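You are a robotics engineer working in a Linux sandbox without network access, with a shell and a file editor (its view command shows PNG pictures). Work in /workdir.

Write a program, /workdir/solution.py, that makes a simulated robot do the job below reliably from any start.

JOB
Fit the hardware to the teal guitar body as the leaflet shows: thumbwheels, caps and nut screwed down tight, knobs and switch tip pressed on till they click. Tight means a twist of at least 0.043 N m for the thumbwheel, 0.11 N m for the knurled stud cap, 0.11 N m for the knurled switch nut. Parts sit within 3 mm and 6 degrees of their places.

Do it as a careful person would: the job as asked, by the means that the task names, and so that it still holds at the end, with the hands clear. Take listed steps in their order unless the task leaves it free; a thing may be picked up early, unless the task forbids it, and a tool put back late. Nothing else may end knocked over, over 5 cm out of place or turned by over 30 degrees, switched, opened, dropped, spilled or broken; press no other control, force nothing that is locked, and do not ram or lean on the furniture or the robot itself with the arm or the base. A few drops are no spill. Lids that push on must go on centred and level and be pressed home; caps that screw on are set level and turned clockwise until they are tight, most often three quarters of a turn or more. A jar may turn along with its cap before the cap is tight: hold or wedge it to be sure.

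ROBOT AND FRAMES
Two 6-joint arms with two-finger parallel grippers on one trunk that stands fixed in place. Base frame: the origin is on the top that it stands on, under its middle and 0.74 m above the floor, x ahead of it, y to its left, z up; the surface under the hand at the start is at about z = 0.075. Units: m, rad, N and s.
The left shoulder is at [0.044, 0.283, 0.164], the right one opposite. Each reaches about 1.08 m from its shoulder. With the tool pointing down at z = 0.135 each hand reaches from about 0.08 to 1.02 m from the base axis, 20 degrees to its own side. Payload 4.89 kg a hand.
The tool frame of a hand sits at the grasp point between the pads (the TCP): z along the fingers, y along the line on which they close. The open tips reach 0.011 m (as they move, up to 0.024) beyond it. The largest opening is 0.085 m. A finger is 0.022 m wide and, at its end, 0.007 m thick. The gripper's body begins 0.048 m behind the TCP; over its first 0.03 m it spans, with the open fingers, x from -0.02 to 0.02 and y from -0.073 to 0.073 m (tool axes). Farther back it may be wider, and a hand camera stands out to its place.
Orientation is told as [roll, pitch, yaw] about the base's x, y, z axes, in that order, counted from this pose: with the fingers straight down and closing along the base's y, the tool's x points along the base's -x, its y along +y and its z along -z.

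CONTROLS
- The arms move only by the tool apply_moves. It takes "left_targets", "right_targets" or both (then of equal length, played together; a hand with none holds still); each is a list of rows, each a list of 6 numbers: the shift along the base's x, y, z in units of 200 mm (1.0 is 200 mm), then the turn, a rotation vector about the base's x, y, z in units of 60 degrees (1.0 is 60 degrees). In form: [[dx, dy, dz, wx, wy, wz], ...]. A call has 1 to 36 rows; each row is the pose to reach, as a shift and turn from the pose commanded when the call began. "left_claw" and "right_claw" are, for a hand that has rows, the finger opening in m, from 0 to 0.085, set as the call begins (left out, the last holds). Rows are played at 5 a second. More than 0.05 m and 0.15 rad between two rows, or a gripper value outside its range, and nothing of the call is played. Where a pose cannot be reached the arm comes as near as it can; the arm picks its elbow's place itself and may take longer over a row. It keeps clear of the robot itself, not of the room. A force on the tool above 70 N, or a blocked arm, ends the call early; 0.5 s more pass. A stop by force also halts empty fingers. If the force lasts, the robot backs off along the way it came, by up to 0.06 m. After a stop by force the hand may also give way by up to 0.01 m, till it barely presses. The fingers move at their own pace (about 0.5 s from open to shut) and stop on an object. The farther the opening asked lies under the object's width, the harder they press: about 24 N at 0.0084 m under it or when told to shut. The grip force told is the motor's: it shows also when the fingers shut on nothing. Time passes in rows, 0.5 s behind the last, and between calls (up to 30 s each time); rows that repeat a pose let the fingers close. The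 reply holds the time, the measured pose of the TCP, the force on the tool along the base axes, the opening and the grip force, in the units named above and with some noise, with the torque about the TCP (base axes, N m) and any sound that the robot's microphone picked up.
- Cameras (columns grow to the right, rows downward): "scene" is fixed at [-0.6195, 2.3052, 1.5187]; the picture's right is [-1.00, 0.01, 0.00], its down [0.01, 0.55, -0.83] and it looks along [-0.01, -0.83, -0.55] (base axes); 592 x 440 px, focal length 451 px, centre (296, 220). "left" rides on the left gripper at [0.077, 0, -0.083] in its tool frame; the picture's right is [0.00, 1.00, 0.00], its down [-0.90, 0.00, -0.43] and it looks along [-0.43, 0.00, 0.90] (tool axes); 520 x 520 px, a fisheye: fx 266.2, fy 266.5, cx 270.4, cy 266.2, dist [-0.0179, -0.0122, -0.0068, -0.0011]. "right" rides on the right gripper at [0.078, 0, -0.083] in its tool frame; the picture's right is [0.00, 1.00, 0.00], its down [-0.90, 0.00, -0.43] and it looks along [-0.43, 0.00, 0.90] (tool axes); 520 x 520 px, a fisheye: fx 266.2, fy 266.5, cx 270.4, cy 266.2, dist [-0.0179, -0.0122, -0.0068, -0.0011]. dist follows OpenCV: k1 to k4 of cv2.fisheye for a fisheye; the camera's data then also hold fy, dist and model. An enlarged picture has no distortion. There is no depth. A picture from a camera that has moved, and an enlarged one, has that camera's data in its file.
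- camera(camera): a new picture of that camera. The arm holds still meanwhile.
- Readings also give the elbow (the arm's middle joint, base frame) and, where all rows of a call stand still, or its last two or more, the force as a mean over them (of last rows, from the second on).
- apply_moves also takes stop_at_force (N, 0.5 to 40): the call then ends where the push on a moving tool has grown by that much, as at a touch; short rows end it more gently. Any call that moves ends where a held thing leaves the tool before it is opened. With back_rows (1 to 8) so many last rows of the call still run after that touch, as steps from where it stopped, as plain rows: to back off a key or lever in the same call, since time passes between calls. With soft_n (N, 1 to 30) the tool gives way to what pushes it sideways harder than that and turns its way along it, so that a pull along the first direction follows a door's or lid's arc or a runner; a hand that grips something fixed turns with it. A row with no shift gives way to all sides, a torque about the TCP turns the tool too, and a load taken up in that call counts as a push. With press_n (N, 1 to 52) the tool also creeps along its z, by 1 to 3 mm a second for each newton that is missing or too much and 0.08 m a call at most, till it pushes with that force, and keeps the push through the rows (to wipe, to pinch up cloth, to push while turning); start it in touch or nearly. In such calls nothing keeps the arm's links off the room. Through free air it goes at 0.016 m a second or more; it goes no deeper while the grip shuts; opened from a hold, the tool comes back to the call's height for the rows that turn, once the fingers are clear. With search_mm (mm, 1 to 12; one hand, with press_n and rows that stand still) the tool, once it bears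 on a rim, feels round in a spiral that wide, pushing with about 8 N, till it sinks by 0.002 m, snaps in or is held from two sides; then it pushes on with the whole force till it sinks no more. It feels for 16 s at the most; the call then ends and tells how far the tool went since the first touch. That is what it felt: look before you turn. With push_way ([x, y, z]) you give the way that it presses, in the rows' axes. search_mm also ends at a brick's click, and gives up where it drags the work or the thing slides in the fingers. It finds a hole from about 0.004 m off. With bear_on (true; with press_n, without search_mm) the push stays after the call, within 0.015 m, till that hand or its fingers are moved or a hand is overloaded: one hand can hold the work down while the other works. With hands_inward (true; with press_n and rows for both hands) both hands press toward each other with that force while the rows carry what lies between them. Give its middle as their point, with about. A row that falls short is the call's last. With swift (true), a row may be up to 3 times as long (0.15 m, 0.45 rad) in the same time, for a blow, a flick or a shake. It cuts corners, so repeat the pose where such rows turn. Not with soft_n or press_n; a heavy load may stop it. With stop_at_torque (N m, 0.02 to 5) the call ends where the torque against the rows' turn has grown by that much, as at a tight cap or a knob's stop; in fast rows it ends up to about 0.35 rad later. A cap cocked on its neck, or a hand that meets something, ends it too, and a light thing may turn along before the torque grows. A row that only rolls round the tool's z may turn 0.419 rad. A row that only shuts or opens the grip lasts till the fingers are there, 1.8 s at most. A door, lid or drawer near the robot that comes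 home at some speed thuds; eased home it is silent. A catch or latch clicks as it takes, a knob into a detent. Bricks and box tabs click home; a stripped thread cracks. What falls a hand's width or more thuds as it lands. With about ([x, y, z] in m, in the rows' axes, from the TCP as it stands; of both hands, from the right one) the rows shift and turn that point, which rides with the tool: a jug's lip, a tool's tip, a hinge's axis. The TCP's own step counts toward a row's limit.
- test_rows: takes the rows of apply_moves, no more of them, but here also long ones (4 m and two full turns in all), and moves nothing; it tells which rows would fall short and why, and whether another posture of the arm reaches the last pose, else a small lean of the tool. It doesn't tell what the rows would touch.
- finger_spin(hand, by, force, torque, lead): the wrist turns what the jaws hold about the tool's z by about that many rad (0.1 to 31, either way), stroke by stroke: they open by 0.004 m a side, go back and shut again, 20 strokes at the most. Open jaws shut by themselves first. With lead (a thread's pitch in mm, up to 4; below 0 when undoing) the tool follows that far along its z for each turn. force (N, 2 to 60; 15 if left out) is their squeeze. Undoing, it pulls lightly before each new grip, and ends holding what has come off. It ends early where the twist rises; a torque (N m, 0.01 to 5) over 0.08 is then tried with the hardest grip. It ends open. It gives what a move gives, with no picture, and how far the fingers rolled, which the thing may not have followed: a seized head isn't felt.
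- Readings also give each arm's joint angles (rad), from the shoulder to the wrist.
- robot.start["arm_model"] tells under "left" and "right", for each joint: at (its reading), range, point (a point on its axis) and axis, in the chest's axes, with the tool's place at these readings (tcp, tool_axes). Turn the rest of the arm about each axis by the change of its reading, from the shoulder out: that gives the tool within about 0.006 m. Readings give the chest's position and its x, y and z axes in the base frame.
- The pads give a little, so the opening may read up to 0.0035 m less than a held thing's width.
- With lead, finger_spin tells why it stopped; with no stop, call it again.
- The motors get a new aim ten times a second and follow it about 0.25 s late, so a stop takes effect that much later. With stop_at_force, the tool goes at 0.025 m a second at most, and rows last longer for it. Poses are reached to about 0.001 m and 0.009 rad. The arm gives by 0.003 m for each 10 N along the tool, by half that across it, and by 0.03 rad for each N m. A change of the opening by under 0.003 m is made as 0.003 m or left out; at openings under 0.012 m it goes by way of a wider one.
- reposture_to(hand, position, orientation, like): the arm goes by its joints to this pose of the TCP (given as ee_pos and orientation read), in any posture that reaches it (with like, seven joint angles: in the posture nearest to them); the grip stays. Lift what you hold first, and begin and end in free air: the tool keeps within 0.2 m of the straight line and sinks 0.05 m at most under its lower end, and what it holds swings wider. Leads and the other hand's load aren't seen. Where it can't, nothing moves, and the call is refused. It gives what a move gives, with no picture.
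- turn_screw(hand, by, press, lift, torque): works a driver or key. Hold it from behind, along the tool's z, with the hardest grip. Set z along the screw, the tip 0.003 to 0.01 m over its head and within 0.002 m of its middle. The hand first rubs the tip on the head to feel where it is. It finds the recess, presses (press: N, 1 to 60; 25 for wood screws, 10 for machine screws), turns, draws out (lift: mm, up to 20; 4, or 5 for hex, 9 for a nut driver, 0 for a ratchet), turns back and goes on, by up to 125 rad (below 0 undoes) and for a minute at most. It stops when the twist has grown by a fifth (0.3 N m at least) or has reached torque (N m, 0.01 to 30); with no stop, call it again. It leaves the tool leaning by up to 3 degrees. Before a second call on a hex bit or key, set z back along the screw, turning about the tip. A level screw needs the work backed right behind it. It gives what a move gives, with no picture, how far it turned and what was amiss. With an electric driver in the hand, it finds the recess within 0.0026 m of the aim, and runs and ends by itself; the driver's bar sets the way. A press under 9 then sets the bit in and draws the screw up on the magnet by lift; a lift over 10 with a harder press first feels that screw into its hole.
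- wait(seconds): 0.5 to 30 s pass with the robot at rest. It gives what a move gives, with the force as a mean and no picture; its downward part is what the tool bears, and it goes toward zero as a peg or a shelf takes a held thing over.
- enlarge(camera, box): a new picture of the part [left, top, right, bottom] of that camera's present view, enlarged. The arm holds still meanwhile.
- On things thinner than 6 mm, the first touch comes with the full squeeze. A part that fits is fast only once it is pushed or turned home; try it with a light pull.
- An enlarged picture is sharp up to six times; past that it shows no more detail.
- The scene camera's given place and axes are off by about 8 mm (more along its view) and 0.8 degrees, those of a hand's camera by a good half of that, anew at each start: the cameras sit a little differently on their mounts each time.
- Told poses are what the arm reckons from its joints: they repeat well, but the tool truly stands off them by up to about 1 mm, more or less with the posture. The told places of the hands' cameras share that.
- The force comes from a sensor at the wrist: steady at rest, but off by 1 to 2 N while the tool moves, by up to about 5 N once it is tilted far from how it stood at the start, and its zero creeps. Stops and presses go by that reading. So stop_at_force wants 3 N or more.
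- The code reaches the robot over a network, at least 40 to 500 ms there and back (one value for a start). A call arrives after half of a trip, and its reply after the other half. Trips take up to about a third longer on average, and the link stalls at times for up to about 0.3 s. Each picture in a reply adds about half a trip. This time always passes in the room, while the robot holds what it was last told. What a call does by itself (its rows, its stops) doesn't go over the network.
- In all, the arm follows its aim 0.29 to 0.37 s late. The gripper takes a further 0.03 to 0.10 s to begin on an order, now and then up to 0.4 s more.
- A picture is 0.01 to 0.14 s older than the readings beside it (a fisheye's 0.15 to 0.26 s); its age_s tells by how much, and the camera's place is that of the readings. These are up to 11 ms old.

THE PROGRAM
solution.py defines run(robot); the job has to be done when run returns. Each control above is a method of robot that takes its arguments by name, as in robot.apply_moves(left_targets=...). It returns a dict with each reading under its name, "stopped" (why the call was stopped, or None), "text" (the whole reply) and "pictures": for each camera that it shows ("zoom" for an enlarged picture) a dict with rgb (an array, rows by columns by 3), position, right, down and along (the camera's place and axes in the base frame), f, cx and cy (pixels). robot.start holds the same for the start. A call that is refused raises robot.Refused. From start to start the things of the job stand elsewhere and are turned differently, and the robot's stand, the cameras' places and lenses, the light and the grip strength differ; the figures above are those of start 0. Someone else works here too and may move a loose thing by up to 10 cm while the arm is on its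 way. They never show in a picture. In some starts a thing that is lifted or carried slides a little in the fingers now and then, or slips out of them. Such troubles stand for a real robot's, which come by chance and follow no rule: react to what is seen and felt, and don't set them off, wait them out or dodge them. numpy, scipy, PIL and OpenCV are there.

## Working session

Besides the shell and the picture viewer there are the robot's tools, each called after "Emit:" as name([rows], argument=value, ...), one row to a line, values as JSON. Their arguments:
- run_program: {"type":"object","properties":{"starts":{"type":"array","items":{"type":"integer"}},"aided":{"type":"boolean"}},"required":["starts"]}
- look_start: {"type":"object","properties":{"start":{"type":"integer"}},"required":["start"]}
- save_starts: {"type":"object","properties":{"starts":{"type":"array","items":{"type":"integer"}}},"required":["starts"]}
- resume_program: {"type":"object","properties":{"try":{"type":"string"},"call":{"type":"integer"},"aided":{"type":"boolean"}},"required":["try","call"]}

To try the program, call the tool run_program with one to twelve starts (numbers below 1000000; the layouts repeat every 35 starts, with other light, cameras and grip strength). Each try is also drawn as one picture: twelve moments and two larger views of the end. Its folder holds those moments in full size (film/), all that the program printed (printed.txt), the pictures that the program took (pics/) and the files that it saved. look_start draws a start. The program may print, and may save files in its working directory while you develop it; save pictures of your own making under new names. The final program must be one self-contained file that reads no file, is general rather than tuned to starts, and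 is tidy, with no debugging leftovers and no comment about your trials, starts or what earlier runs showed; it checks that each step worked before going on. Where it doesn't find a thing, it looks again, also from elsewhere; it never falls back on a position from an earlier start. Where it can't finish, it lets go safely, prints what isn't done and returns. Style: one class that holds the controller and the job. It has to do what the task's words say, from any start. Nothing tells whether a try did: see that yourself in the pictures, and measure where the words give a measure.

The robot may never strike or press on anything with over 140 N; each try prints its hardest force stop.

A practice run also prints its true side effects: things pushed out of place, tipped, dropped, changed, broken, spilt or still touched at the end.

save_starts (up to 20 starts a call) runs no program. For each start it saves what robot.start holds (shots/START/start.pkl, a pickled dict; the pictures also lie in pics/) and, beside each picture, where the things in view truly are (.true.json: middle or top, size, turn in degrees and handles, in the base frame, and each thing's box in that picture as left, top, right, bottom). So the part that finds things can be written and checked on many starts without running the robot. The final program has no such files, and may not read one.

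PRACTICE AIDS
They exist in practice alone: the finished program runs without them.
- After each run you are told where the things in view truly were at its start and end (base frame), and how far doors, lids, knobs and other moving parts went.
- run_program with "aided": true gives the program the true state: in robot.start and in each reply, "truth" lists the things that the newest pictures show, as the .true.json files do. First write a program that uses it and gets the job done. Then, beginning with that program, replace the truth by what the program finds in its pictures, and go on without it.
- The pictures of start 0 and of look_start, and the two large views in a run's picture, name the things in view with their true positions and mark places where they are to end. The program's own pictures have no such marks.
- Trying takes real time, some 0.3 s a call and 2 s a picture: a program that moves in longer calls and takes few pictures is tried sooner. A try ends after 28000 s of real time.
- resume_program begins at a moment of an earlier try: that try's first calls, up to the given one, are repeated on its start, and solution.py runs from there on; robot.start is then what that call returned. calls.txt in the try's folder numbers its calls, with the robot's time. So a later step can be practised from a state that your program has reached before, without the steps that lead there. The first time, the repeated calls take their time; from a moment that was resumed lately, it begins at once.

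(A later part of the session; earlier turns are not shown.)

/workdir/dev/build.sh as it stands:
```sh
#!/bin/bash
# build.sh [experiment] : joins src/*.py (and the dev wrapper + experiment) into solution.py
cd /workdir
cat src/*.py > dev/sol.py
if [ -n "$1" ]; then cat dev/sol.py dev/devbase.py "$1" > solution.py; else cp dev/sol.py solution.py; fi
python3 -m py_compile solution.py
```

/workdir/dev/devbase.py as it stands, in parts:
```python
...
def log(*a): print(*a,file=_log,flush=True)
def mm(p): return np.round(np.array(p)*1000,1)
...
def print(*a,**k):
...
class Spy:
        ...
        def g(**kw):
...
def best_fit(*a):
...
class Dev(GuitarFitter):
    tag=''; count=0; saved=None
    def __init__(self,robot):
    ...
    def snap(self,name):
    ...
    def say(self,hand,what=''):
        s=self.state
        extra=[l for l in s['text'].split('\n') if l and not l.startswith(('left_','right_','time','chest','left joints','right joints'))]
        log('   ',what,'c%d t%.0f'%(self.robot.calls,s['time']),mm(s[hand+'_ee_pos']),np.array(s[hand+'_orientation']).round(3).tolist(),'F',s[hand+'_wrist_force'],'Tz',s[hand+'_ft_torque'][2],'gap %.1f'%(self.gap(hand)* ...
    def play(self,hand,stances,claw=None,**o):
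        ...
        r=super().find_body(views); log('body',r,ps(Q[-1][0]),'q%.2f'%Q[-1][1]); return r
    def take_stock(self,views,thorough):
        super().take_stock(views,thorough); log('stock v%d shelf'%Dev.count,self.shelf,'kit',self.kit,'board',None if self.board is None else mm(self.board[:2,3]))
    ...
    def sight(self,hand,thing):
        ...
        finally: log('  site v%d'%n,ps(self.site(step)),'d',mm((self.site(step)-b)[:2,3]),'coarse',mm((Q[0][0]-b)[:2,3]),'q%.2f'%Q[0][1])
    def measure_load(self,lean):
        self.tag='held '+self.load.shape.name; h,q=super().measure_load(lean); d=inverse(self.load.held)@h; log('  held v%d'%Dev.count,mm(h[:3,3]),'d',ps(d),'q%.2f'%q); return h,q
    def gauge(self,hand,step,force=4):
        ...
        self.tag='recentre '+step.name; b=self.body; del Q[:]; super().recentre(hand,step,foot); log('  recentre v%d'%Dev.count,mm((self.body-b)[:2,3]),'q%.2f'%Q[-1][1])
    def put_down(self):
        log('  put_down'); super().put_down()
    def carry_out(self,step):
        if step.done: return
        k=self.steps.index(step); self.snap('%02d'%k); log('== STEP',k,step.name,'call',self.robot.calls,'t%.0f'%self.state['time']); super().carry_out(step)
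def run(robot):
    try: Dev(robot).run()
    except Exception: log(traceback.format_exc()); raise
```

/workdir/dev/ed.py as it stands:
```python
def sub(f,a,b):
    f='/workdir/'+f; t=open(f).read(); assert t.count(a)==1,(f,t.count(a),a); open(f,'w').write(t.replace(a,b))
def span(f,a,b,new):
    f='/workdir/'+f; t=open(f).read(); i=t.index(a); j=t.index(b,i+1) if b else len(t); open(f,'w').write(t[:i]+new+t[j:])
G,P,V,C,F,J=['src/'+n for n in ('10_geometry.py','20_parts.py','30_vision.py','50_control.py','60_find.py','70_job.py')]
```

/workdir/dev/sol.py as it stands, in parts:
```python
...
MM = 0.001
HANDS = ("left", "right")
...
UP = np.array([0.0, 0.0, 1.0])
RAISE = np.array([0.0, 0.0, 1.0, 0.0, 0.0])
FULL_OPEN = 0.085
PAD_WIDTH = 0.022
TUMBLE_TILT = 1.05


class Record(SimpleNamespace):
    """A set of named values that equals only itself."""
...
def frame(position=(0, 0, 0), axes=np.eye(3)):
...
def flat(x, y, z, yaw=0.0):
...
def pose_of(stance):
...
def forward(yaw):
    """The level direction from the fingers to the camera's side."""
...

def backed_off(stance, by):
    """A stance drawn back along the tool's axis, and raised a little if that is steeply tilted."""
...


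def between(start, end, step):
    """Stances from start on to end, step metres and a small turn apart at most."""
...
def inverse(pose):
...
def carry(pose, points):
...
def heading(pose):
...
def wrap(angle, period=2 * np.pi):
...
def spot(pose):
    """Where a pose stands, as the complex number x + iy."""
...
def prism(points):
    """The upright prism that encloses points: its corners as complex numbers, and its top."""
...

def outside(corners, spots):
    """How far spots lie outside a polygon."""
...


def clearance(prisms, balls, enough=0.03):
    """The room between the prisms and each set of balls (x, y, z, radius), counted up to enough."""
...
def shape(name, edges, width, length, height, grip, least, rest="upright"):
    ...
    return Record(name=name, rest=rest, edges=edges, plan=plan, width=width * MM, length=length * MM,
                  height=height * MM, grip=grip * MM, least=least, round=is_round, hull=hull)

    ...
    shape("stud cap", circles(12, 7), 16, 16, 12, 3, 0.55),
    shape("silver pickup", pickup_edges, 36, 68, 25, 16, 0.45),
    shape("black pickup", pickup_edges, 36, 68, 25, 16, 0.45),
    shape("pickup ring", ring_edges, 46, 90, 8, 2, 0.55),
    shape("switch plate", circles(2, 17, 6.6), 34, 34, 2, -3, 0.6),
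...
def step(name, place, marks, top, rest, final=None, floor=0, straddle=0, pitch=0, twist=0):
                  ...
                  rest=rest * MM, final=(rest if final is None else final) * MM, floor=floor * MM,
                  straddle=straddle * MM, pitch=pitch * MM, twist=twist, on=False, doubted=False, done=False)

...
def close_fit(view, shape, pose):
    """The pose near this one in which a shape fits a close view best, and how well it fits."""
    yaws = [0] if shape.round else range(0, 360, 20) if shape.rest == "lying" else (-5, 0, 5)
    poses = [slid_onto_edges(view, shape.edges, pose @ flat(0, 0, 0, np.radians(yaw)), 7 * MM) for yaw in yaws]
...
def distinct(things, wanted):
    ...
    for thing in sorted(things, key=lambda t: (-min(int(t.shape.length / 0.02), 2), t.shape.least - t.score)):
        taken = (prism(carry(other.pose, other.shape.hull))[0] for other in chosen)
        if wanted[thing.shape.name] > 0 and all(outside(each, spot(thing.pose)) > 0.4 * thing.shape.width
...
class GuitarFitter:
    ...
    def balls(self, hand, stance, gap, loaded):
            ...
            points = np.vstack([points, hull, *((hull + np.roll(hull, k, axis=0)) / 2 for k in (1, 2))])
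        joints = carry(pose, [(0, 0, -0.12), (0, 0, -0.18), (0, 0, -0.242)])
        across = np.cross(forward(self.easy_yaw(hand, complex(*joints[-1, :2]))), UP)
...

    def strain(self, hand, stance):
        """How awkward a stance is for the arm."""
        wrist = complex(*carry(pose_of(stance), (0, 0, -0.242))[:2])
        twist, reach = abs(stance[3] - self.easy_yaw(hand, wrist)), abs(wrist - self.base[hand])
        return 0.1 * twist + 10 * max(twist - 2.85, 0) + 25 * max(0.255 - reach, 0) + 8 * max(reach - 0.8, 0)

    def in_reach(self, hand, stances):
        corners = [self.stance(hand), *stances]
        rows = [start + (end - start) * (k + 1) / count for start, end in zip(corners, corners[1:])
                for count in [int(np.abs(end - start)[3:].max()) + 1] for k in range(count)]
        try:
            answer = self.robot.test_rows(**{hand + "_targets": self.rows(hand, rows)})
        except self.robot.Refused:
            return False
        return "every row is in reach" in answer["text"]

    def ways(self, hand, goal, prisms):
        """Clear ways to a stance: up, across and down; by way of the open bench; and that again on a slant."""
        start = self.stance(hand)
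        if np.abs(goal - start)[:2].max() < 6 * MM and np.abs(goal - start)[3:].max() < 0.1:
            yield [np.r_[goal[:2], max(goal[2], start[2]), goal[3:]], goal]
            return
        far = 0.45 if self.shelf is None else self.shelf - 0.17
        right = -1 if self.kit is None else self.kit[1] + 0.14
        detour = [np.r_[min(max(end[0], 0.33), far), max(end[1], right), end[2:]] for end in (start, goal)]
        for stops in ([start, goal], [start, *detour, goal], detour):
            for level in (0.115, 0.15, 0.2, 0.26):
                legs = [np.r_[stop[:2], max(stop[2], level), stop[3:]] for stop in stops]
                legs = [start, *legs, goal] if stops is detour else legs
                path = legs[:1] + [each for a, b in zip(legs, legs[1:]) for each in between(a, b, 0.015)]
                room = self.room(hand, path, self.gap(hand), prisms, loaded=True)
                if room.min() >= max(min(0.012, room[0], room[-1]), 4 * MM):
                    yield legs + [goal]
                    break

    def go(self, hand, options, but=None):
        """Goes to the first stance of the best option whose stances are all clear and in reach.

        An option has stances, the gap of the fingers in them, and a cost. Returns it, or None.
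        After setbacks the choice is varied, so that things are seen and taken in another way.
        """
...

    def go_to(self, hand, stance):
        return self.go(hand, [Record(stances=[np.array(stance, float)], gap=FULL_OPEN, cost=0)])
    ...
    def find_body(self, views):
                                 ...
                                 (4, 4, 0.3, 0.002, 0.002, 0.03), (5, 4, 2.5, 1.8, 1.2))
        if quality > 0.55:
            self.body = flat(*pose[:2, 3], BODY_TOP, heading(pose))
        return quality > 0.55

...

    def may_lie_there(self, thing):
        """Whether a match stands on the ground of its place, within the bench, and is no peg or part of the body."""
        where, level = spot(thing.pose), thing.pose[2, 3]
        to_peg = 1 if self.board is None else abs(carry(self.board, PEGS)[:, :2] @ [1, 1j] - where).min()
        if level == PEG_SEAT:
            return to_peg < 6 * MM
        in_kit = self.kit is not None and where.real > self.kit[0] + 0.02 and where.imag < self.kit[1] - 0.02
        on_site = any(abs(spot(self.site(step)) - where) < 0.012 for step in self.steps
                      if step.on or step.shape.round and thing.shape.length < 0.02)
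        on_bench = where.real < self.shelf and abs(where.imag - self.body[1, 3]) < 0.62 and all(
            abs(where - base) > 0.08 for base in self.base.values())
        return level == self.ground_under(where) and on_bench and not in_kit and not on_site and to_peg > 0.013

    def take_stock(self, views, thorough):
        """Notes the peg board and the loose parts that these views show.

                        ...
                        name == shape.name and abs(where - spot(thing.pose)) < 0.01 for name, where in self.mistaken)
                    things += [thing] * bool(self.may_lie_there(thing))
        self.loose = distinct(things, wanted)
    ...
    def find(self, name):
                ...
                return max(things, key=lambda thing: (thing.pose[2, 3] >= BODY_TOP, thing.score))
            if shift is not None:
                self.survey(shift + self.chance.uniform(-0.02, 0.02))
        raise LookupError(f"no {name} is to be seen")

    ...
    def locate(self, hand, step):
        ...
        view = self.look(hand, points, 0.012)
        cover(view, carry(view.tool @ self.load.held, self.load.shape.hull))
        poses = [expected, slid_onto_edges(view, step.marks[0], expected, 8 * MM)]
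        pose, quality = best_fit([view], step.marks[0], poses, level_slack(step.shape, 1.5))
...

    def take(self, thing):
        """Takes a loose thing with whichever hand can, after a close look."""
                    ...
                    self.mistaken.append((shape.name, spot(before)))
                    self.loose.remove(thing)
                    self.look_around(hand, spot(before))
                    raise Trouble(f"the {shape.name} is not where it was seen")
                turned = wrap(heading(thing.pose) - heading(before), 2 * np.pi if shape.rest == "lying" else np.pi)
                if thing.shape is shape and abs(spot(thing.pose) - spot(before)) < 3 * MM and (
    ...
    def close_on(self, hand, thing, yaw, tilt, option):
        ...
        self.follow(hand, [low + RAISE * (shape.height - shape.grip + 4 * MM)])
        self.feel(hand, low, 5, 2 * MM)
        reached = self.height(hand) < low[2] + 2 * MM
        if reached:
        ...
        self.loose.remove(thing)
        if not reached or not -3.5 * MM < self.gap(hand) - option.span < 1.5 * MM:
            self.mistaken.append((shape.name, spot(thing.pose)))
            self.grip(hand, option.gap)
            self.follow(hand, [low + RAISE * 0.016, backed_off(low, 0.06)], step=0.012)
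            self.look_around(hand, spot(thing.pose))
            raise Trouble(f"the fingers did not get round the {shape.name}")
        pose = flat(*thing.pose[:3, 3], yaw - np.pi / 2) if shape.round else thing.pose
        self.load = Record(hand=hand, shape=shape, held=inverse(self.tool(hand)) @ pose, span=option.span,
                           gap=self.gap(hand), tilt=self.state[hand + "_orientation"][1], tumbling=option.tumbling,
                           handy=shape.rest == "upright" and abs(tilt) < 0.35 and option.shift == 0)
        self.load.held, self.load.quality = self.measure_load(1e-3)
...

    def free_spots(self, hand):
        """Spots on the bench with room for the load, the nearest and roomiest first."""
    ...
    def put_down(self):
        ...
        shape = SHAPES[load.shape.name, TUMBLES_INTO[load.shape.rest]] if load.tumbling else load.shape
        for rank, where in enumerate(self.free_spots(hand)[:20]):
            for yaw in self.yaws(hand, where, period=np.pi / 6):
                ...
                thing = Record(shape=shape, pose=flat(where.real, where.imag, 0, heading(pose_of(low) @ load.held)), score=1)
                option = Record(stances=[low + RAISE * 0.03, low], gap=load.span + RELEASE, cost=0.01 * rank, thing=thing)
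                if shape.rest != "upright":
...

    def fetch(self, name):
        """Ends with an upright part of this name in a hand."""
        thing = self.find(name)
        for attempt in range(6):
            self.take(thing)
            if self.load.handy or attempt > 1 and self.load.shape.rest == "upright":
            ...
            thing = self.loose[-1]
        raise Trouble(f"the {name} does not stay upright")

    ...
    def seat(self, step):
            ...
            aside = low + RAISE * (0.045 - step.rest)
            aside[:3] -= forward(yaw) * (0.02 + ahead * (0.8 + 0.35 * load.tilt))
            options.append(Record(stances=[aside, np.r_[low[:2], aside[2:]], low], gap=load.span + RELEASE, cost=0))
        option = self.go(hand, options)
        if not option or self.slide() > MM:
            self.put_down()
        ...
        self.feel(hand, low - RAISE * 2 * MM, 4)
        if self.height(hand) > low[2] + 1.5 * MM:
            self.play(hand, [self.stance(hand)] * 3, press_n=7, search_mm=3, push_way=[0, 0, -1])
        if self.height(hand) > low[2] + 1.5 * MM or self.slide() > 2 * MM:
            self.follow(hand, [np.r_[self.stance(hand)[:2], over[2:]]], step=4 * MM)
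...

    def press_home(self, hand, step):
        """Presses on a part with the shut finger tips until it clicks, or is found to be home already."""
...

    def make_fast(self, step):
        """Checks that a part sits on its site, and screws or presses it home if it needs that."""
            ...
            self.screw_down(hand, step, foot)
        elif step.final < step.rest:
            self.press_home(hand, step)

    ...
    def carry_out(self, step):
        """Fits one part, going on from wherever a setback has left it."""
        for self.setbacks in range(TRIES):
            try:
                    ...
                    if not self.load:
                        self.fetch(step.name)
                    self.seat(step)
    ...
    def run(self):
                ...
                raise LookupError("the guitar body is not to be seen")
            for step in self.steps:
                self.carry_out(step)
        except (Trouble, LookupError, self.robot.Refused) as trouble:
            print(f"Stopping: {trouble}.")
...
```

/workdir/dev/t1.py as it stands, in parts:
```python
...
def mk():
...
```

```bash
cd /workdir && cat runs/01[789]_*/log.txt | grep "sight v" | sed -E 's/.*sight v[0-9]+ //; s/ (True|False) .* q ?/ \1 /' | python3 -c "
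import sys,re,collections
d=collections.defaultdict(list)
for l in sys.stdin:
    m=re.match(r'(.*) (True|False) (.*)',l); v=re.findall(r'\d\.\d+',m[3])
    if v: d[m[1],m[2]].append(max(map(float,v)))
for k,v in sorted(d.items()): print(k,len(v),sorted(v)[:9])
"; cd dev; python3 -c "
from vw import *
v=lv('019_start15',45); w=lv('019_start15',46); s=SHAPES['tailpiece','upright']
ims=[show(v,[(flat(.1865,.5156,0,np.radians(173.1)),s.edges)],size=390),show(w,[(flat(.1843,.5162,0,np.radians(169.6)),s.edges)],size=390),show(lv('019_start15',49),size=390),show(lv('019_start15',48),[(flat(.2,-.1245,0,np.radians(28.3)),s.edges)],size=390)]
out(ims,cols=4)
"
```

```text
('black knob upright', 'True') 9 [0.73, 0.82, 0.84, 0.86, 0.87, 0.87, 0.89, 0.9, 0.91]
('black pickup upright', 'True') 12 [1.0, 1.0, 1.0, 1.0, 1.0, 1.0, 1.0, 1.0, 1.0]
('gold knob upright', 'True') 13 [0.71, 0.75, 0.78, 0.78, 0.84, 0.85, 0.87, 0.87, 0.9]
('pickup ring upright', 'True') 25 [0.62, 0.62, 0.85, 0.86, 0.98, 0.98, 0.98, 0.99, 0.99]
('saddle bridge upright', 'True') 8 [0.77, 0.91, 0.93, 0.94, 0.97, 1.0, 1.0, 1.0]
('silver pickup upright', 'True') 10 [0.99, 1.0, 1.0, 1.0, 1.0, 1.0, 1.0, 1.0, 1.0]
('stud cap upright', 'True') 9 [0.94, 0.97, 0.97, 1.0, 1.0, 1.0, 1.0, 1.0, 1.0]
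('switch nut upright', 'True') 8 [0.91, 0.91, 0.93, 0.96, 0.99, 0.99, 1.0, 1.0]
('switch plate upright', 'True') 8 [0.99, 1.0, 1.0, 1.0, 1.0, 1.0, 1.0, 1.0]
('switch tip flipped', 'False') 3 [0.48, 0.48, 0.5]
('switch tip flipped', 'True') 10 [0.56, 0.58, 0.62, 0.97, 0.97, 0.97, 0.97, 0.98, 0.98]
('switch tip lying', 'False') 2 [0.45, 0.45]
('switch tip lying', 'True') 31 [0.55, 0.55, 0.55, 0.59, 0.97, 0.97, 0.99, 0.99, 0.99]
('switch tip upright', 'True') 15 [0.96, 0.96, 0.97, 0.99, 0.99, 0.99, 0.99, 1.0, 1.0]
('tailpiece upright', 'False') 11 [0.35, 0.36, 0.37, 0.37, 0.37, 0.38, 0.39, 0.39, 0.4]
('tailpiece upright', 'True') 10 [0.64, 0.84, 0.87, 0.95, 0.96, 0.99, 0.99, 1.0, 1.0]
('thumbwheel upright', 'True') 14 [0.95, 0.95, 0.96, 0.96, 0.96, 0.98, 0.98, 0.98, 1.0]
```

View /workdir/pics/m.png

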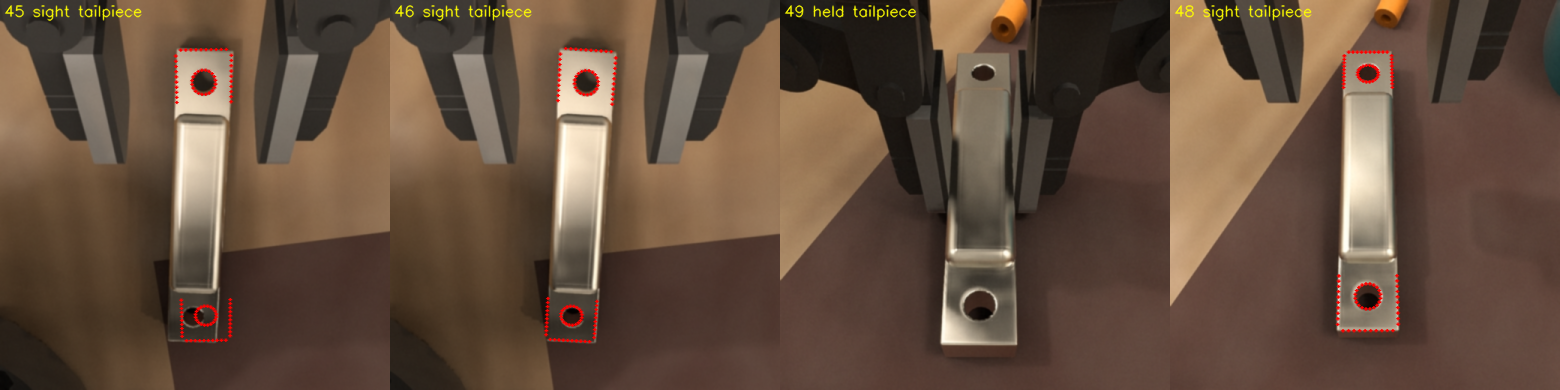

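```bash
cd /workdir/dev && cat > e1.py <<'EOF'
from ed import *
# geometry
sub(G,'''def backed_off(''','''def wrist(stance):
    """Where the wrist stands in a stance, as the complex number x + iy."""
    return complex(*stance[:2]) + WRIST * np.sin(stance[4]) * np.exp(1j * stance[3])


def backed_off(''')
sub(G,'PAD_WIDTH = 0.022\n','PAD_WIDTH = 0.022\nWRIST = 0.242\n')
sub(G,'''def outside(''','''def plot(pose, shape):
    """The polygon that a shape covers in a pose."""
    return prism(carry(pose, shape.hull))[0]


def outside(''')
# parts
sub(P,'shape("silver pickup", pickup_edges, 36, 68, 25, 16, 0.45)','shape("silver pickup", pickup_edges, 36, 68, 25, 14, 0.45)')
sub(P,'shape("black pickup", pickup_edges, 36, 68, 25, 16, 0.45)','shape("black pickup", pickup_edges, 36, 68, 25, 14, 0.45)')
sub(P,'shape("pickup ring", ring_edges, 46, 90, 8, 2, 0.55)','shape("pickup ring", ring_edges, 46, 90, 8, 0.5, 0.55)')
# vision
sub(V,'else (-5, 0, 5)','else range(-6, 7, 2)')
sub(V,'(prism(carry(other.pose, other.shape.hull))[0] for other in chosen)','(plot(other.pose, other.shape) for other in chosen)')
# control
sub(C,'(0, 0, -0.18), (0, 0, -0.242)])','(0, 0, -0.18), (0, 0, -WRIST)])')
span(C,'    def strain(','    def go_to(','''    def strain(self, hand, stance):
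        """How awkward a stance is for the arm."""
        twist, reach = abs(stance[3] - self.easy_yaw(hand, wrist(stance))), abs(wrist(stance) - self.base[hand])
        return 0.1 * twist + 10 * max(twist - 2.85, 0) + 25 * max(0.255 - reach, 0) + 8 * max(reach - 0.8, 0)

    def shortfall(self, hand, stances):
        """How many rows before the end of a way the arm would first fall short: 0 if all of it is in reach."""
        corners = [self.stance(hand), *stances]
        rows = [start + (end - start) * (k + 1) / count for start, end in zip(corners, corners[1:])
                for count in [int(np.abs(end - start)[3:].max()) + 1] for k in range(count)]
        try:
            answer = self.robot.test_rows(**{hand + "_targets": self.rows(hand, rows)})["text"]
        except self.robot.Refused:
            return len(rows)
        first = re.search(r"row (\\d+)", answer)
        return 0 if "every row is in reach" in answer else len(rows) + 1 - (int(first[1]) if first else 1)

    def swing(self, hand, start, goal):
        """Upright stances that take the hand in a wide arc round its arm's base, from start's side to goal's."""
        ways = [wrist(end) - self.base[hand] for end in (start, goal)]
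        ends = [(np.angle(way), max(abs(way), 0.33), end[3]) for way, end in zip(ways, (start, goal))]
        stops = np.linspace(*ends, int(abs(ends[1][0] - ends[0][0]) / 0.5) + 2)
        spots = self.base[hand] + stops[:, 1] * np.exp(1j * stops[:, 0])
        return [np.array([where.real, where.imag, 0, yaw, 0]) for where, yaw in zip(spots, stops[:, 2])]

    def ways(self, hand, goal, prisms):
        """Clear ways to a stance: up, across and down; in an arc round the base; and that with upright ends."""
        start = self.stance(hand)
        if np.abs(goal - start)[:2].max() < 6 * MM and np.abs(goal - start)[3:].max() < 0.1:
            yield [np.r_[goal[:2], max(goal[2], start[2]), goal[3:]], goal]
            return
        arc_stops = self.swing(hand, start, goal)
        for stops in ([start, goal], arc_stops, [start, *arc_stops, goal]):
            for level in (0.1, 0.115, 0.15, 0.2, 0.26):
                legs = [np.r_[stop[:2], max(stop[2], level), stop[3:]] for stop in stops]
                legs = [start, *legs, goal] if stops is arc_stops else legs
                path = legs[:1] + [each for a, b in zip(legs, legs[1:]) for each in between(a, b, 0.015)]
                room = self.room(hand, path, self.gap(hand), prisms, loaded=True)
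                if room.min() >= max(min(0.012, room[0], room[-1]), 4 * MM):
                    yield legs + [goal]
                    break

    def ranked(self, hand, options, prisms):
        """The best of the options whose stances are all clear, best first.

        After setbacks the order is varied, so that things are seen and taken in another way.
        """
        whims = 0.08 * min(self.setbacks, 4) * self.chance.random(len(options))
        strains = np.array([max(self.strain(hand, stance) for stance in option.stances) for option in options])
        costs, clear = strains + whims + [option.cost for option in options], {}
        for k in costs.argsort():
            if strains[k] < 1.2 and len(clear) < 200:
                room = self.room(hand, options[k].stances, options[k].gap, prisms).min()
                if room > 2.5 * MM:
                    clear[options[k]] = costs[k] - 35 * min(room, 0.01)
        return sorted(clear, key=clear.get)[:100]

    def go(self, hand, options, but=None):
        """Goes to the first stance of the best option whose stances are all clear and in reach.

        An option has stances, the gap of the fingers in them, and a cost. Returns it, or None.
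        """
        if self.working not in (hand, None):
            self.park(self.working)
        empty = not (self.load and self.load.hand == hand)
        if empty and options and self.gap(hand) > options[0].gap + 0.01:
            self.grip(hand, options[0].gap)
        for option in self.ranked(hand, options, self.obstacles(but)):
            for way in self.ways(hand, option.stances[0], self.obstacles()):
                short = self.shortfall(hand, way + option.stances[1:])
                if short == 0:
                    self.working = hand
                    self.follow(hand, way[:-1])
                    self.follow(hand, way[-1:], option.gap if empty else None)
                    return option
                if short < len(option.stances):
                    break
        return None

''')
# finding
span(F,'    def may_lie_there(','    def take_stock(','''    def may_lie_there(self, thing):
        """Whether a match stands on the ground of its place, within the bench, and is no peg or part of the body."""
        shape, where, level = thing.shape, spot(thing.pose), thing.pose[2, 3]
        pegs = np.array([9j]) if self.board is None else carry(self.board, PEGS)[:, :2] @ [1, 1j]
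        if level == PEG_SEAT:
            return abs(pegs - where).min() < 6 * MM
        in_kit = self.kit is not None and where.real > self.kit[0] + 0.02 and where.imag < self.kit[1] - 0.02
        on_site = any(outside(plot(self.site(step), step.shape), where) < 3 * MM for step in self.steps
                      if step.on and step.name == shape.name or shape.length < 0.04 and (step.on or step.shape.round))
        on_bench = where.real < self.shelf and abs(where.imag - self.body[1, 3]) < 0.62 and all(
            abs(where - base) > 0.08 for base in self.base.values())
        off_pegs = outside(plot(thing.pose, shape), pegs).min() > 4 * MM
        return level == self.ground_under(where) and on_bench and off_pegs and not in_kit and not on_site

''')
sub(F,'''                    things += [thing] * bool(self.may_lie_there(thing))''','''                    things += [thing] * bool(thing.score > shape.least and self.may_lie_there(thing))''')
sub(F,'''            if shift is not None:
                self.survey(''','''            if shift is not None:
                self.mistaken = self.mistaken if shift == 0 else []
                self.survey(''')
sub(F,'''        if quality > 0.55:
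            thing.shape, thing.pose = shape, flat(*pose[:2, 3], thing.pose[2, 3], heading(pose))
        return quality > 0.55''','''        if quality > 0.66:
            thing.shape, thing.pose = shape, flat(*pose[:2, 3], thing.pose[2, 3], heading(pose))
        return quality > 0.66''')
sub(F,'''        cover(view, carry(view.tool @ self.load.held, self.load.shape.hull))
''','''        if not step.shape.hollow:
            cover(view, carry(view.tool @ self.load.held, self.load.shape.hull))
''')
sub(P,'''least=least, round=is_round, hull=hull)''','''least=least, round=is_round, hull=hull,
                  hollow=edges is ring_edges)''')
span(F,'    def measure_load(',None,'''    def measure_load(self, lean, sink=0.1):
        """The load's pose in the hand, and how well it fits.

        lean: how far it may have turned about the closing line; sink: how far it may have sunk, in mm.
        """
        load = self.load
        expected = self.tool(load.hand) @ load.held
        view = self.look(load.hand, carry(expected, load.shape.hull), 5 * MM + sink * MM)
        slack = level_slack(load.shape, 1.5)
        slack[2], slack[3 + np.abs(load.held[1, :2]).argmax()] = sink, lean
        poses = [frame(-UP * depth * MM) @ expected for depth in np.arange(0, 3 * sink, 1.5)]
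        poses.append(slid_onto_edges(view, load.shape.edges, expected, 4 * MM))
        pose, quality = best_fit([view], load.shape.edges, poses, slack)
        return inverse(view.tool) @ pose, quality

    def holds_true(self, within):
        """Whether the load is within so much of where it was in the fingers. A wide one may have sunk straight down."""
        load = self.load
        wide = load.shape.width > 0.035
        held, quality = self.measure_load(1e-3 if load.shape.round else 0.05, 3 if wide else 0.1)
        sunk = frame((0, 0, (inverse(load.held) @ held)[2, 3]))
        moved = np.linalg.norm(carry(held, load.shape.hull) - carry(load.held @ sunk, load.shape.hull), axis=1)
        if quality < 0.55 * load.quality or moved.max() > within:
            return False
        load.held = load.held @ sunk
        return True
''')
# job
span(J,'    def take(','        self.feel(hand, low, 5, 2 * MM)\n        reached','''    def take(self, thing, site):
        """Takes a loose thing, after a close look, with the hand that has the shorter reach to it and to its site."""
        near, far = sorted(HANDS, key=lambda hand: abs(spot(thing.pose) - self.base[hand]) ** 2
                           + 4 * max(abs(site - self.base[hand]) - 0.7, 0) ** 2)
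        first = [(far, False)] if self.setbacks % 4 == 3 else []
        for hand, cramped in first + [(near, False), (near, True), (far, False)]:
            for _ in range(4):
                option = self.go(hand, self.grasps(hand, thing, cramped), but=thing)
                if not option:
                    break
                shape, before = thing.shape, thing.pose
                if not self.sight(hand, thing):
                    self.miss(hand, thing)
                    raise Trouble(f"the {shape.name} is not where it was seen")
                turned = wrap(heading(thing.pose) - heading(before), 2 * np.pi if shape.rest == "lying" else np.pi)
                turned *= not shape.round
                yaw, tilt = option.stances[-1][3:]
                low = grasp(thing, yaw + turned, tilt, option.span, option.shift, option.tumbling)
                unchanged = thing.shape is shape and abs(spot(thing.pose) - spot(before)) < 3 * MM and abs(turned) < 0.15
                if unchanged and not self.shortfall(hand, [low + RAISE * 0.016, low, backed_off(low, 0.06)]):
                    return self.close_on(hand, thing, low, option)
        raise Trouble(f"there is no way to take the {thing.shape.name}")

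    def miss(self, hand, thing):
        """Notes that a thing is not where it was thought to be, and looks around."""
        self.mistaken.append((thing.shape.name, spot(thing.pose)))
        self.loose.remove(thing)
        self.look_around(hand, spot(thing.pose))

    def close_on(self, hand, thing, low, option):
        shape, (yaw, tilt) = thing.shape, low[3:]
        self.follow(hand, [low + RAISE * 0.016])
''')
sub(J,'''        self.loose.remove(thing)
        if not reached or not -3.5 * MM < self.gap(hand) - option.span < 1.5 * MM:
            self.mistaken.append((shape.name, spot(thing.pose)))
''','''        if not reached or not -3.5 * MM < self.gap(hand) - option.span < 1.5 * MM:
''')
sub(J,'''            self.look_around(hand, spot(thing.pose))
            raise Trouble(f"the fingers did not get round the {shape.name}")
''','''            self.miss(hand, thing)
            raise Trouble(f"the fingers did not get round the {shape.name}")
        self.loose.remove(thing)
''')
sub(J,'''tumbling=option.tumbling,
                           handy=''','''tumbling=option.tumbling,
                           origin=spot(thing.pose), handy=''')
span(J,'    def free_spots(','    def put_down(','''    def free_spots(self):
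        """Spots on the bench with room for the load, each with a cost that is low if it is near, roomy and handy."""
        x, y = np.mgrid[0.08:self.shelf:0.025, -0.42:0.43:0.025].reshape(2, -1)
        spots = x + 1j * (y + self.body[1, 3])
        radius = np.linalg.norm(self.load.shape.hull[:, :2], axis=1).max()
        room = clearance(self.obstacles(), np.array([[(s.real, s.imag, 0, radius)] for s in spots]), 0.06)
        near, far = np.sort([abs(spots - base) for base in self.base.values()], axis=0)
        cost = (abs(spots - spot(self.tool(self.load.hand))) - 5 * room
                + 8 * np.maximum(0.28 - near, 0) + 3 * np.maximum(far - 0.85, 0))
        found = [(spots[k], cost[k]) for k in cost.argsort() if room[k] > 0.008][:150]
        return found + [(self.load.origin, 2.0)] * bool(self.ground_under(self.load.origin) == 0)

''')
sub(J,'for rank, where in enumerate(self.free_spots(hand)[:20]):','for where, cost in self.free_spots():')
sub(J,'cost=0.01 * rank, thing=thing)','cost=cost, thing=thing)')
sub(J,'''    def fetch(self, name):
        """Ends with an upright part of this name in a hand."""
        thing = self.find(name)
        for attempt in range(6):
            self.take(thing)''','''    def fetch(self, step):
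        """Ends with an upright part for a step in a hand."""
        thing = self.find(step.name)
        for attempt in range(6):
            self.take(thing, spot(self.site(step)))''')
sub(J,'raise Trouble(f"the {name} does not stay upright")','raise Trouble(f"the {step.name} does not stay upright")')
sub(J,'self.fetch(step.name)','self.fetch(step)')
sub(J,'''            aside[:3] -= forward(yaw) * (0.02 + ahead * (0.8 + 0.35 * load.tilt))''','''            aside[:3] -= forward(yaw) * (0.02 + ahead * (0.8 + 0.35 * load.tilt)) * (not step.shape.hollow)''')
sub(J,'if not option or self.slide() > MM:','if not option or not self.holds_true(1.3 * MM):')
sub(J,'''        if self.height(hand) > low[2] + 1.5 * MM:
            self.play(hand, [self.stance(hand)] * 3, press_n=7, search_mm=3, push_way=[0, 0, -1])
        if self.height(hand) > low[2] + 1.5 * MM or self.slide() > 2 * MM:''','''        if step.snaps or self.height(hand) > low[2] + 1.5 * MM:
            self.play(hand, [self.stance(hand)] * 3, press_n=28 if step.snaps else 7, search_mm=3, push_way=[0, 0, -1])
        if not self.clicked and (self.height(hand) > low[2] + 1.5 * MM or not self.holds_true(2 * MM)):''')
sub(J,'        elif step.final < step.rest:\n','        elif step.snaps and not self.clicked:\n')
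sub(P,'''twist=twist, on=False, doubted=False, done=False)''','''twist=twist, snaps=final is not None and not pitch,
                  on=False, doubted=False, done=False)''')
sub(J,'''            for step in self.steps:
                self.carry_out(step)
''','''            for step in self.steps + [step for step in self.steps if step.final == step.rest]:
                self.carry_out(step)
''')
sub(J,'''        """Fits one part, going on from wherever a setback has left it."""
''','''        """Fits one part, going on from wherever a setback has left it; or checks that it is still fitted."""
        step.done = False
''')
sub('dev/devbase.py',"    def measure_load(self,lean):\n        self.tag='held '+self.load.shape.name; h,q=super().measure_load(lean)","    def measure_load(self,*a):\n        self.tag='held '+self.load.shape.name; h,q=super().measure_load(*a)")
sub('dev/devbase.py',"        if step.done: return\n        k=self.steps.index(step); self.snap('%02d'%k)","        k=self.steps.index(step)\n        if k in self.skip: return\n        self.snap('%02d'%k if not step.done else 'f%02d'%k)")
sub('dev/devbase.py',"tag=''; count=0; saved=None","tag=''; count=0; saved=None; skip=()")
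sub('dev/devbase.py',"if l and not l.startswith(('left_',","if l and not l.startswith(('head pan','left_',")
EOF
python3 e1.py && cd .. && dev/build.sh dev/none.py && cd dev && python3 -c "
from t1 import *
for run,pairs in (('019_start5',[(66,67),(74,75),(69,70),(77,78),(77,80),(86,87),(86,89),(122,123)]),('018_start1',[(58,59),(53,54),(53,56),(70,71),(70,73),(75,76),(75,78)])):
  for a,b in pairs:
    v=lv(run,b); g=mk(); name=v.tag[5:]; s=SHAPES[name,'upright']
    g.load=Record(hand='left',shape=s,held=v.held,quality=1.0); g.tool=lambda h:v.tool; g.look=lambda *a:v
    h,q=g.measure_load(.05,3); d=inverse(v.held)@h
    print(run,b,name,(d[:3,3]*1000).round(1),np.degrees(Rotation.from_matrix(d[:3,:3]).as_rotvec()).round(1),'%.2f'%q,g.holds_true(1.3*MM))
s=np.array([.3,.2,.1,.7,.9]); print(wrist(s),carry(pose_of(s),(0,0,-.242)))
"
```

```text
019_start5 67 silver pickup [-0.  -0.1 -4.1] [-0.2 -0.  -0.1] 1.00 True
019_start5 75 black pickup [-0.1  0.3 -3.1] [-0.3 -0.  -0. ] 1.00 True
019_start5 70 silver pickup [-0.  -0.2  0.1] [-0.1  0.   0.1] 1.00 True
019_start5 78 black pickup [ 0.1 -0.3  0.3] [-0.  0.  0.] 1.00 True
019_start5 80 black pickup [ 0.1 -0.3  0.3] [-0.  0.  0.] 1.00 True
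019_start5 87 pickup ring [-0.1  0.1  0. ] [0. 0. 0.] 0.99 True
019_start5 89 pickup ring [-0.1  0.1  0.1] [ 0.1 -0.  -0. ] 0.92 True
019_start5 123 pickup ring [0.  0.1 0.1] [ 0.1  0.  -0. ] 0.98 True
018_start1 59 black pickup [-0.   0.3 -2.3] [-0.3  0.   0.1] 1.00 True
018_start1 54 silver pickup [-0.   0.5  0.6] [-0.1 -0.   0. ] 1.00 True
018_start1 56 silver pickup [0.  0.5 0.6] [-0.  0.  0.] 1.00 True
018_start1 71 pickup ring [-0.   0.2  0.4] [0.1 0.  0. ] 0.97 True
018_start1 73 pickup ring [-0.   0.2  0.4] [ 0.1  0.  -0. ] 0.90 True
018_start1 76 pickup ring [-0.   0.4  0.4] [ 0.  0. -0.] 0.99 True
018_start1 78 pickup ring [-0.   0.4  0.5] [ 0.1  0.  -0. ] 0.92 True
(0.4449873949942245+0.32212119811724615j) [0.44 0.32 0.25]
```

```bash
cd /workdir/dev && cat > e1.py <<'EOF'
from ed import *
span(J,'    def press_home(','    def make_fast(','''    def press_home(self, hand, step, foot):
        """Presses on a part with the shut finger tips unless it has clicked, and checks that it is home."""
        for force in (26, 38):
            if not self.clicked:
                self.gauge(hand, step, force)
                foot = self.inspect(hand, step)
        if foot > (step.final + 2 * MM if self.clicked else (step.rest + step.final) / 2):
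            self.clicked = False
            raise Trouble(f"the {step.name} does not click home")

''')
sub(J,'''        elif step.snaps and not self.clicked:
            self.press_home(hand, step)''','''        elif step.snaps:
            self.press_home(hand, step, foot)''')
EOF
python3 e1.py && cat > e_a.py <<'EOF'

Dev.skip=(0,1,4,5,10,11)
_co=Dev.carry_out
def _carry_out(self,step):
    k=self.steps.index(step)
    if k==12: step.marks=[lever_edges]
    if k in (2,3):
        if step.done: return
        log('== STEP',k,step.name,'call',self.robot.calls)
        for self.setbacks in range(4):
            try:
                if not self.load: self.fetch(step)
                self.put_down(); step.done=True; return
            except Trouble as t: print('again',t)
    else: _co(self,step)
Dev.carry_out=_carry_out
EOF
cd .. && dev/build.sh dev/e_a.py
```

```text
(no output)
```

Emit:
run_program(starts=[7,15,1,5])

```text
start 7: the program ran to its end; ended at 765 s after 461 calls; force stops 0; side effects: none; picture: runs/020_start7/film.png
truly, at the start (base frame, m): black pickup middle [0.383, 0.471, 0.013], turned -167.0 degrees; pickup ring middle [0.363, 0.328, 0.004], turned 3.0 degrees; silver pickup middle [0.563, 0.339, 0.013], turned -89.0 degrees; pickup ring middle [0.466, 0.334, 0.004], turned 2.0 degrees; saddle bridge middle [0.526, 0.453, 0.007], turned 53.0 degrees; tailpiece middle [0.169, 0.39, 0.008], turned -173.0 degrees; round switch plate middle [0.51, -0.235, 0.018], turned -90.0 degrees; thumbwheel middle [0.57, -0.235, 0.02], turned -90.0 degrees; knurled stud cap middle [0.196, -0.017, 0.006], turned 148.0 degrees; thumbwheel middle [0.57, -0.295, 0.02], turned -90.0 degrees; knurled stud cap middle [0.344, -0.21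, 0.006], turned -74.0 degrees; knurled switch nut middle [0.51, -0.295, 0.02], turned -90.0 degrees; switch tip middle [0.431, -0.216, 0.005], turned -99.0 degrees; gold control knob middle [0.319, -0.331, 0.008], turned -128.0 degrees; gold control knob middle [0.383, -0.362, 0.008], turned -22.0 degrees; black control knob middle [0.243, -0.078, 0.008], turned -154.0 degrees
truly, at the end (base frame, m): black pickup middle [0.451, -0.03, 0.043], turned 91.0 degrees; pickup ring middle [0.45, 0.064, 0.046], turned -89.0 degrees; silver pickup middle [0.449, 0.065, 0.043], turned -89.0 degrees; pickup ring middle [0.452, -0.03, 0.046], turned -89.0 degrees; saddle bridge middle [0.504, 0.47, 0.007], turned 114.0 degrees; tailpiece middle [0.154, 0.146, 0.008], turned -134.0 degrees; round switch plate middle [0.51, -0.235, 0.018], turned -90.0 degrees; thumbwheel middle [0.57, -0.235, 0.02], turned -90.0 degrees; knurled stud cap middle [0.196, -0.017, 0.006], turned 148.0 degrees; thumbwheel middle [0.57, -0.295, 0.02], turned -90.0 degrees; knurled stud cap middle [0.344, -0.21, 0.006], turned -74.0 degrees; knurled switch nut middle [0.51, -0.295, 0.02], turned -90.0 degrees; switch tip middle [0.533, -0.091, 0.063], turned -112.0 degrees; gold control knob middle [0.359, 0.077, 0.053], turned -28.0 degrees; gold control knob middle [0.331, 0.125, 0.053], turned 124.0 degrees; black control knob middle [0.352, 0.173, 0.053], turned -145.0 degrees
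Not done: thumbwheel, thumbwheel, stud cap, stud cap, switch plate, switch nut.

start 15: the program ran to its end; ended at 1499 s after 1772 calls; force stops 0; side effects: none; picture: runs/020_start15/film.png
truly, at the start (base frame, m): black pickup middle [0.475, 0.439, 0.013], turned 89.0 degrees; pickup ring middle [0.269, 0.387, 0.004], turned 91.0 degrees; silver pickup middle [0.474, 0.546, 0.013], turned 91.0 degrees; pickup ring middle [0.361, 0.49, 0.004], turned 28.0 degrees; saddle bridge middle [0.132, 0.27, 0.007], turned -79.0 degrees; tailpiece middle [0.184, 0.516, 0.008], turned 170.0 degrees; round switch plate middle [0.414, -0.184, 0.018], turned -104.0 degrees; thumbwheel middle [0.472, -0.199, 0.02], turned -104.0 degrees; thumbwheel middle [0.457, -0.257, 0.02], turned -104.0 degrees; knurled stud cap middle [0.236, -0.253, 0.006], turned -127.0 degrees; knurled switch nut middle [0.399, -0.243, 0.02], turned -104.0 degrees; switch tip middle [0.171, -0.05, 0.005], turned 97.0 degrees; gold control knob middle [0.307, -0.265, 0.008], turned -51.0 degrees; gold control knob middle [0.316, -0.17, 0.008], turned 12.0 degrees; black control knob middle [0.184, -0.227, 0.008], turned -31.0 degrees; guitar body leaflet middle [0.623, 0.151, 0.208], turned -90.0 degrees
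truly, at the end (base frame, m): black pickup middle [0.351, 0.021, 0.043], turned 91.0 degrees; pickup ring middle [0.351, 0.021, 0.046], turned 91.0 degrees; silver pickup middle [0.35, 0.115, 0.043], turned 90.0 degrees; pickup ring middle [0.35, 0.116, 0.046], turned -89.0 degrees; saddle bridge middle [0.154, 0.02, 0.007], turned 151.0 degrees; tailpiece middle [0.079, 0.122, 0.008], turned 30.0 degrees; round switch plate middle [0.414, -0.184, 0.018], turned -104.0 degrees; thumbwheel middle [0.472, -0.199, 0.02], turned -104.0 degrees; knurled stud cap middle [0.092, -0.293, 0.006], turned -96.0 degrees; thumbwheel middle [0.457, -0.257, 0.02], turned -104.0 degrees; knurled stud cap middle [0.236, -0.253, 0.006], turned -127.0 degrees; knurled switch nut middle [0.399, -0.243, 0.02], turned -104.0 degrees; switch tip middle [0.434, -0.041, 0.063], turned -133.0 degrees; gold control knob middle [0.232, 0.176, 0.053], turned -4.0 degrees; gold control knob middle [0.261, 0.128, 0.053], turned 49.0 degrees; black control knob middle [0.254, 0.224, 0.053], turned -39.0 degrees
again the left arm did not get where it was sent
again the left arm did not get where it was sent
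again the left arm did not get where it was sent
Trying again: there is no way to the black knob.
Trying again: there is no way to the black knob.
Trying again: there is no way to the black knob.
Trying again: there is no way to the black knob.
Trying again: there is no way to the black knob.
Trying again: there is no way to the black knob.
Trying again: there is no way to the black knob.
Trying again: there is no way to the black knob.
Trying again: there is no way to the black knob.
Trying again: there is no way to the black knob.
Trying again: there is no way to the black knob.
Trying again: there is no way to the black knob.
Stopping: the black knob could not be fitted.
Not done: thumbwheel, thumbwheel, stud cap, stud cap, switch plate, switch nut, black knob, black knob.

start 1: the program ran to its end; ended at 712 s after 425 calls; force stops 0; side effects: none; picture: runs/020_start1/film.png
truly, at the start (base frame, m): black pickup middle [0.521, 0.33, 0.013], turned -61.0 degrees; pickup ring middle [0.352, 0.455, 0.004], turned -137.0 degrees; silver pickup middle [0.4, 0.335, 0.013], turned 132.0 degrees; pickup ring middle [0.161, 0.076, 0.004], turned 88.0 degrees; saddle bridge middle [0.243, 0.358, 0.007], turned 155.0 degrees; tailpiece middle [0.558, 0.519, 0.008], turned 11.0 degrees; round switch plate middle [0.49, -0.248, 0.018], turned -92.0 degrees; thumbwheel middle [0.55, -0.249, 0.02], turned -92.0 degrees; knurled stud cap middle [0.19, -0.098, 0.006], turned 93.0 degrees; thumbwheel middle [0.548, -0.309, 0.02], turned -92.0 degrees; knurled stud cap middle [0.319, -0.204, 0.006], turned 89.0 degrees; knurled switch nut middle [0.488, -0.308, 0.02], turned -92.0 degrees; switch tip middle [0.403, -0.367, 0.005], turned 36.0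 degrees; gold control knob middle [0.137, -0.212, 0.008], turned -38.0 degrees; gold control knob middle [0.187, -0.044, 0.008], turned -162.0 degrees; black control knob middle [0.248, -0.104, 0.008], turned 21.0 degrees
truly, at the end (base frame, m): black pickup middle [0.45, -0.029, 0.043], turned -89.0 degrees; pickup ring middle [0.451, -0.029, 0.046], turned -89.0 degrees; silver pickup middle [0.449, 0.064, 0.043], turned 91.0 degrees; pickup ring middle [0.45, 0.064, 0.046], turned 91.0 degrees; saddle bridge middle [0.205, 0.197, 0.007], turned 63.0 degrees; tailpiece middle [0.504, 0.471, 0.008], turned -66.0 degrees; round switch plate middle [0.49, -0.248, 0.018], turned -92.0 degrees; thumbwheel middle [0.55, -0.249, 0.02], turned -92.0 degrees; knurled stud cap middle [0.19, -0.098, 0.006], turned 93.0 degrees; thumbwheel middle [0.548, -0.309, 0.02], turned -92.0 degrees; knurled stud cap middle [0.319, -0.204, 0.006], turned 89.0 degrees; knurled switch nut middle [0.488, -0.308, 0.02], turned -92.0 degrees; switch tip middle [0.533, -0.091, 0.063], turned -158.0 degrees; gold control knob middle [0.33, 0.125, 0.053], turned -23.0 degrees; gold control knob middle [0.359, 0.077, 0.053], turned -170.0 degrees; black control knob middle [0.351, 0.173, 0.053], turned 38.0 degrees
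Not done: thumbwheel, thumbwheel, stud cap, stud cap, switch plate, switch nut.

start 5: the program ran to its end; ended at 776 s after 424 calls; force stops 0; side effects: none; picture: runs/020_start5/film.png
truly, at the start (base frame, m): black pickup middle [0.313, 0.432, 0.013], turned -134.0 degrees; pickup ring middle [0.231, 0.284, 0.004], turned 101.0 degrees; silver pickup middle [0.475, 0.329, 0.013], turned 70.0 degrees; pickup ring middle [0.385, 0.329, 0.004], turned 6.0 degrees; saddle bridge middle [0.193, 0.191, 0.007], turned 17.0 degrees; tailpiece middle [0.081, 0.237, 0.008], turned 25.0 degrees; round switch plate middle [0.471, -0.279, 0.018], turned -88.0 degrees; thumbwheel middle [0.531, -0.277, 0.02], turned -88.0 degrees; knurled stud cap middle [0.528, -0.402, 0.006], turned 179.0 degrees; thumbwheel middle [0.533, -0.337, 0.02], turned -88.0 degrees; knurled stud cap middle [0.294, -0.392, 0.006], turned 23.0 degrees; knurled switch nut middle [0.473, -0.339, 0.02], turned -88.0 degrees; switch tip middle [0.4, -0.352, 0.005], turned 57.0 degrees; gold control knob middle [0.33, -0.269, 0.008], turned -118.0 degrees; gold control knob middle [0.309, -0.327, 0.008], turned -106.0 degrees; black control knob middle [0.122, -0.18, 0.008], turned -115.0 degrees
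truly, at the end (base frame, m): black pickup middle [0.399, -0.078, 0.043], turned -89.0 degrees; pickup ring middle [0.399, 0.016, 0.046], turned 90.0 degrees; silver pickup middle [0.399, 0.016, 0.043], turned 90.0 degrees; pickup ring middle [0.399, -0.078, 0.046], turned -89.0 degrees; saddle bridge middle [0.18, 0.172, 0.007], turned 55.0 degrees; tailpiece middle [0.08, 0.122, 0.008], turned 30.0 degrees; round switch plate middle [0.471, -0.279, 0.018], turned -88.0 degrees; thumbwheel middle [0.531, -0.277, 0.02], turned -88.0 degrees; knurled stud cap middle [0.528, -0.402, 0.006], turned 179.0 degrees; thumbwheel middle [0.533, -0.337, 0.02], turned -88.0 degrees; knurled stud cap middle [0.294, -0.392, 0.006], turned 23.0 degrees; knurled switch nut middle [0.473, -0.339, 0.02], turned -88.0 degrees; switch tip middle [0.482, -0.14, 0.063], turned -152.0 degrees; gold control knob middle [0.28, 0.077, 0.053], turned -66.0 degrees; gold control knob middle [0.308, 0.029, 0.053], turned -19.0 degrees; black control knob middle [0.329, 0.171, 0.053], turned -97.0 degrees
Not done: thumbwheel, thumbwheel, stud cap, stud cap, switch plate, switch nut.
```

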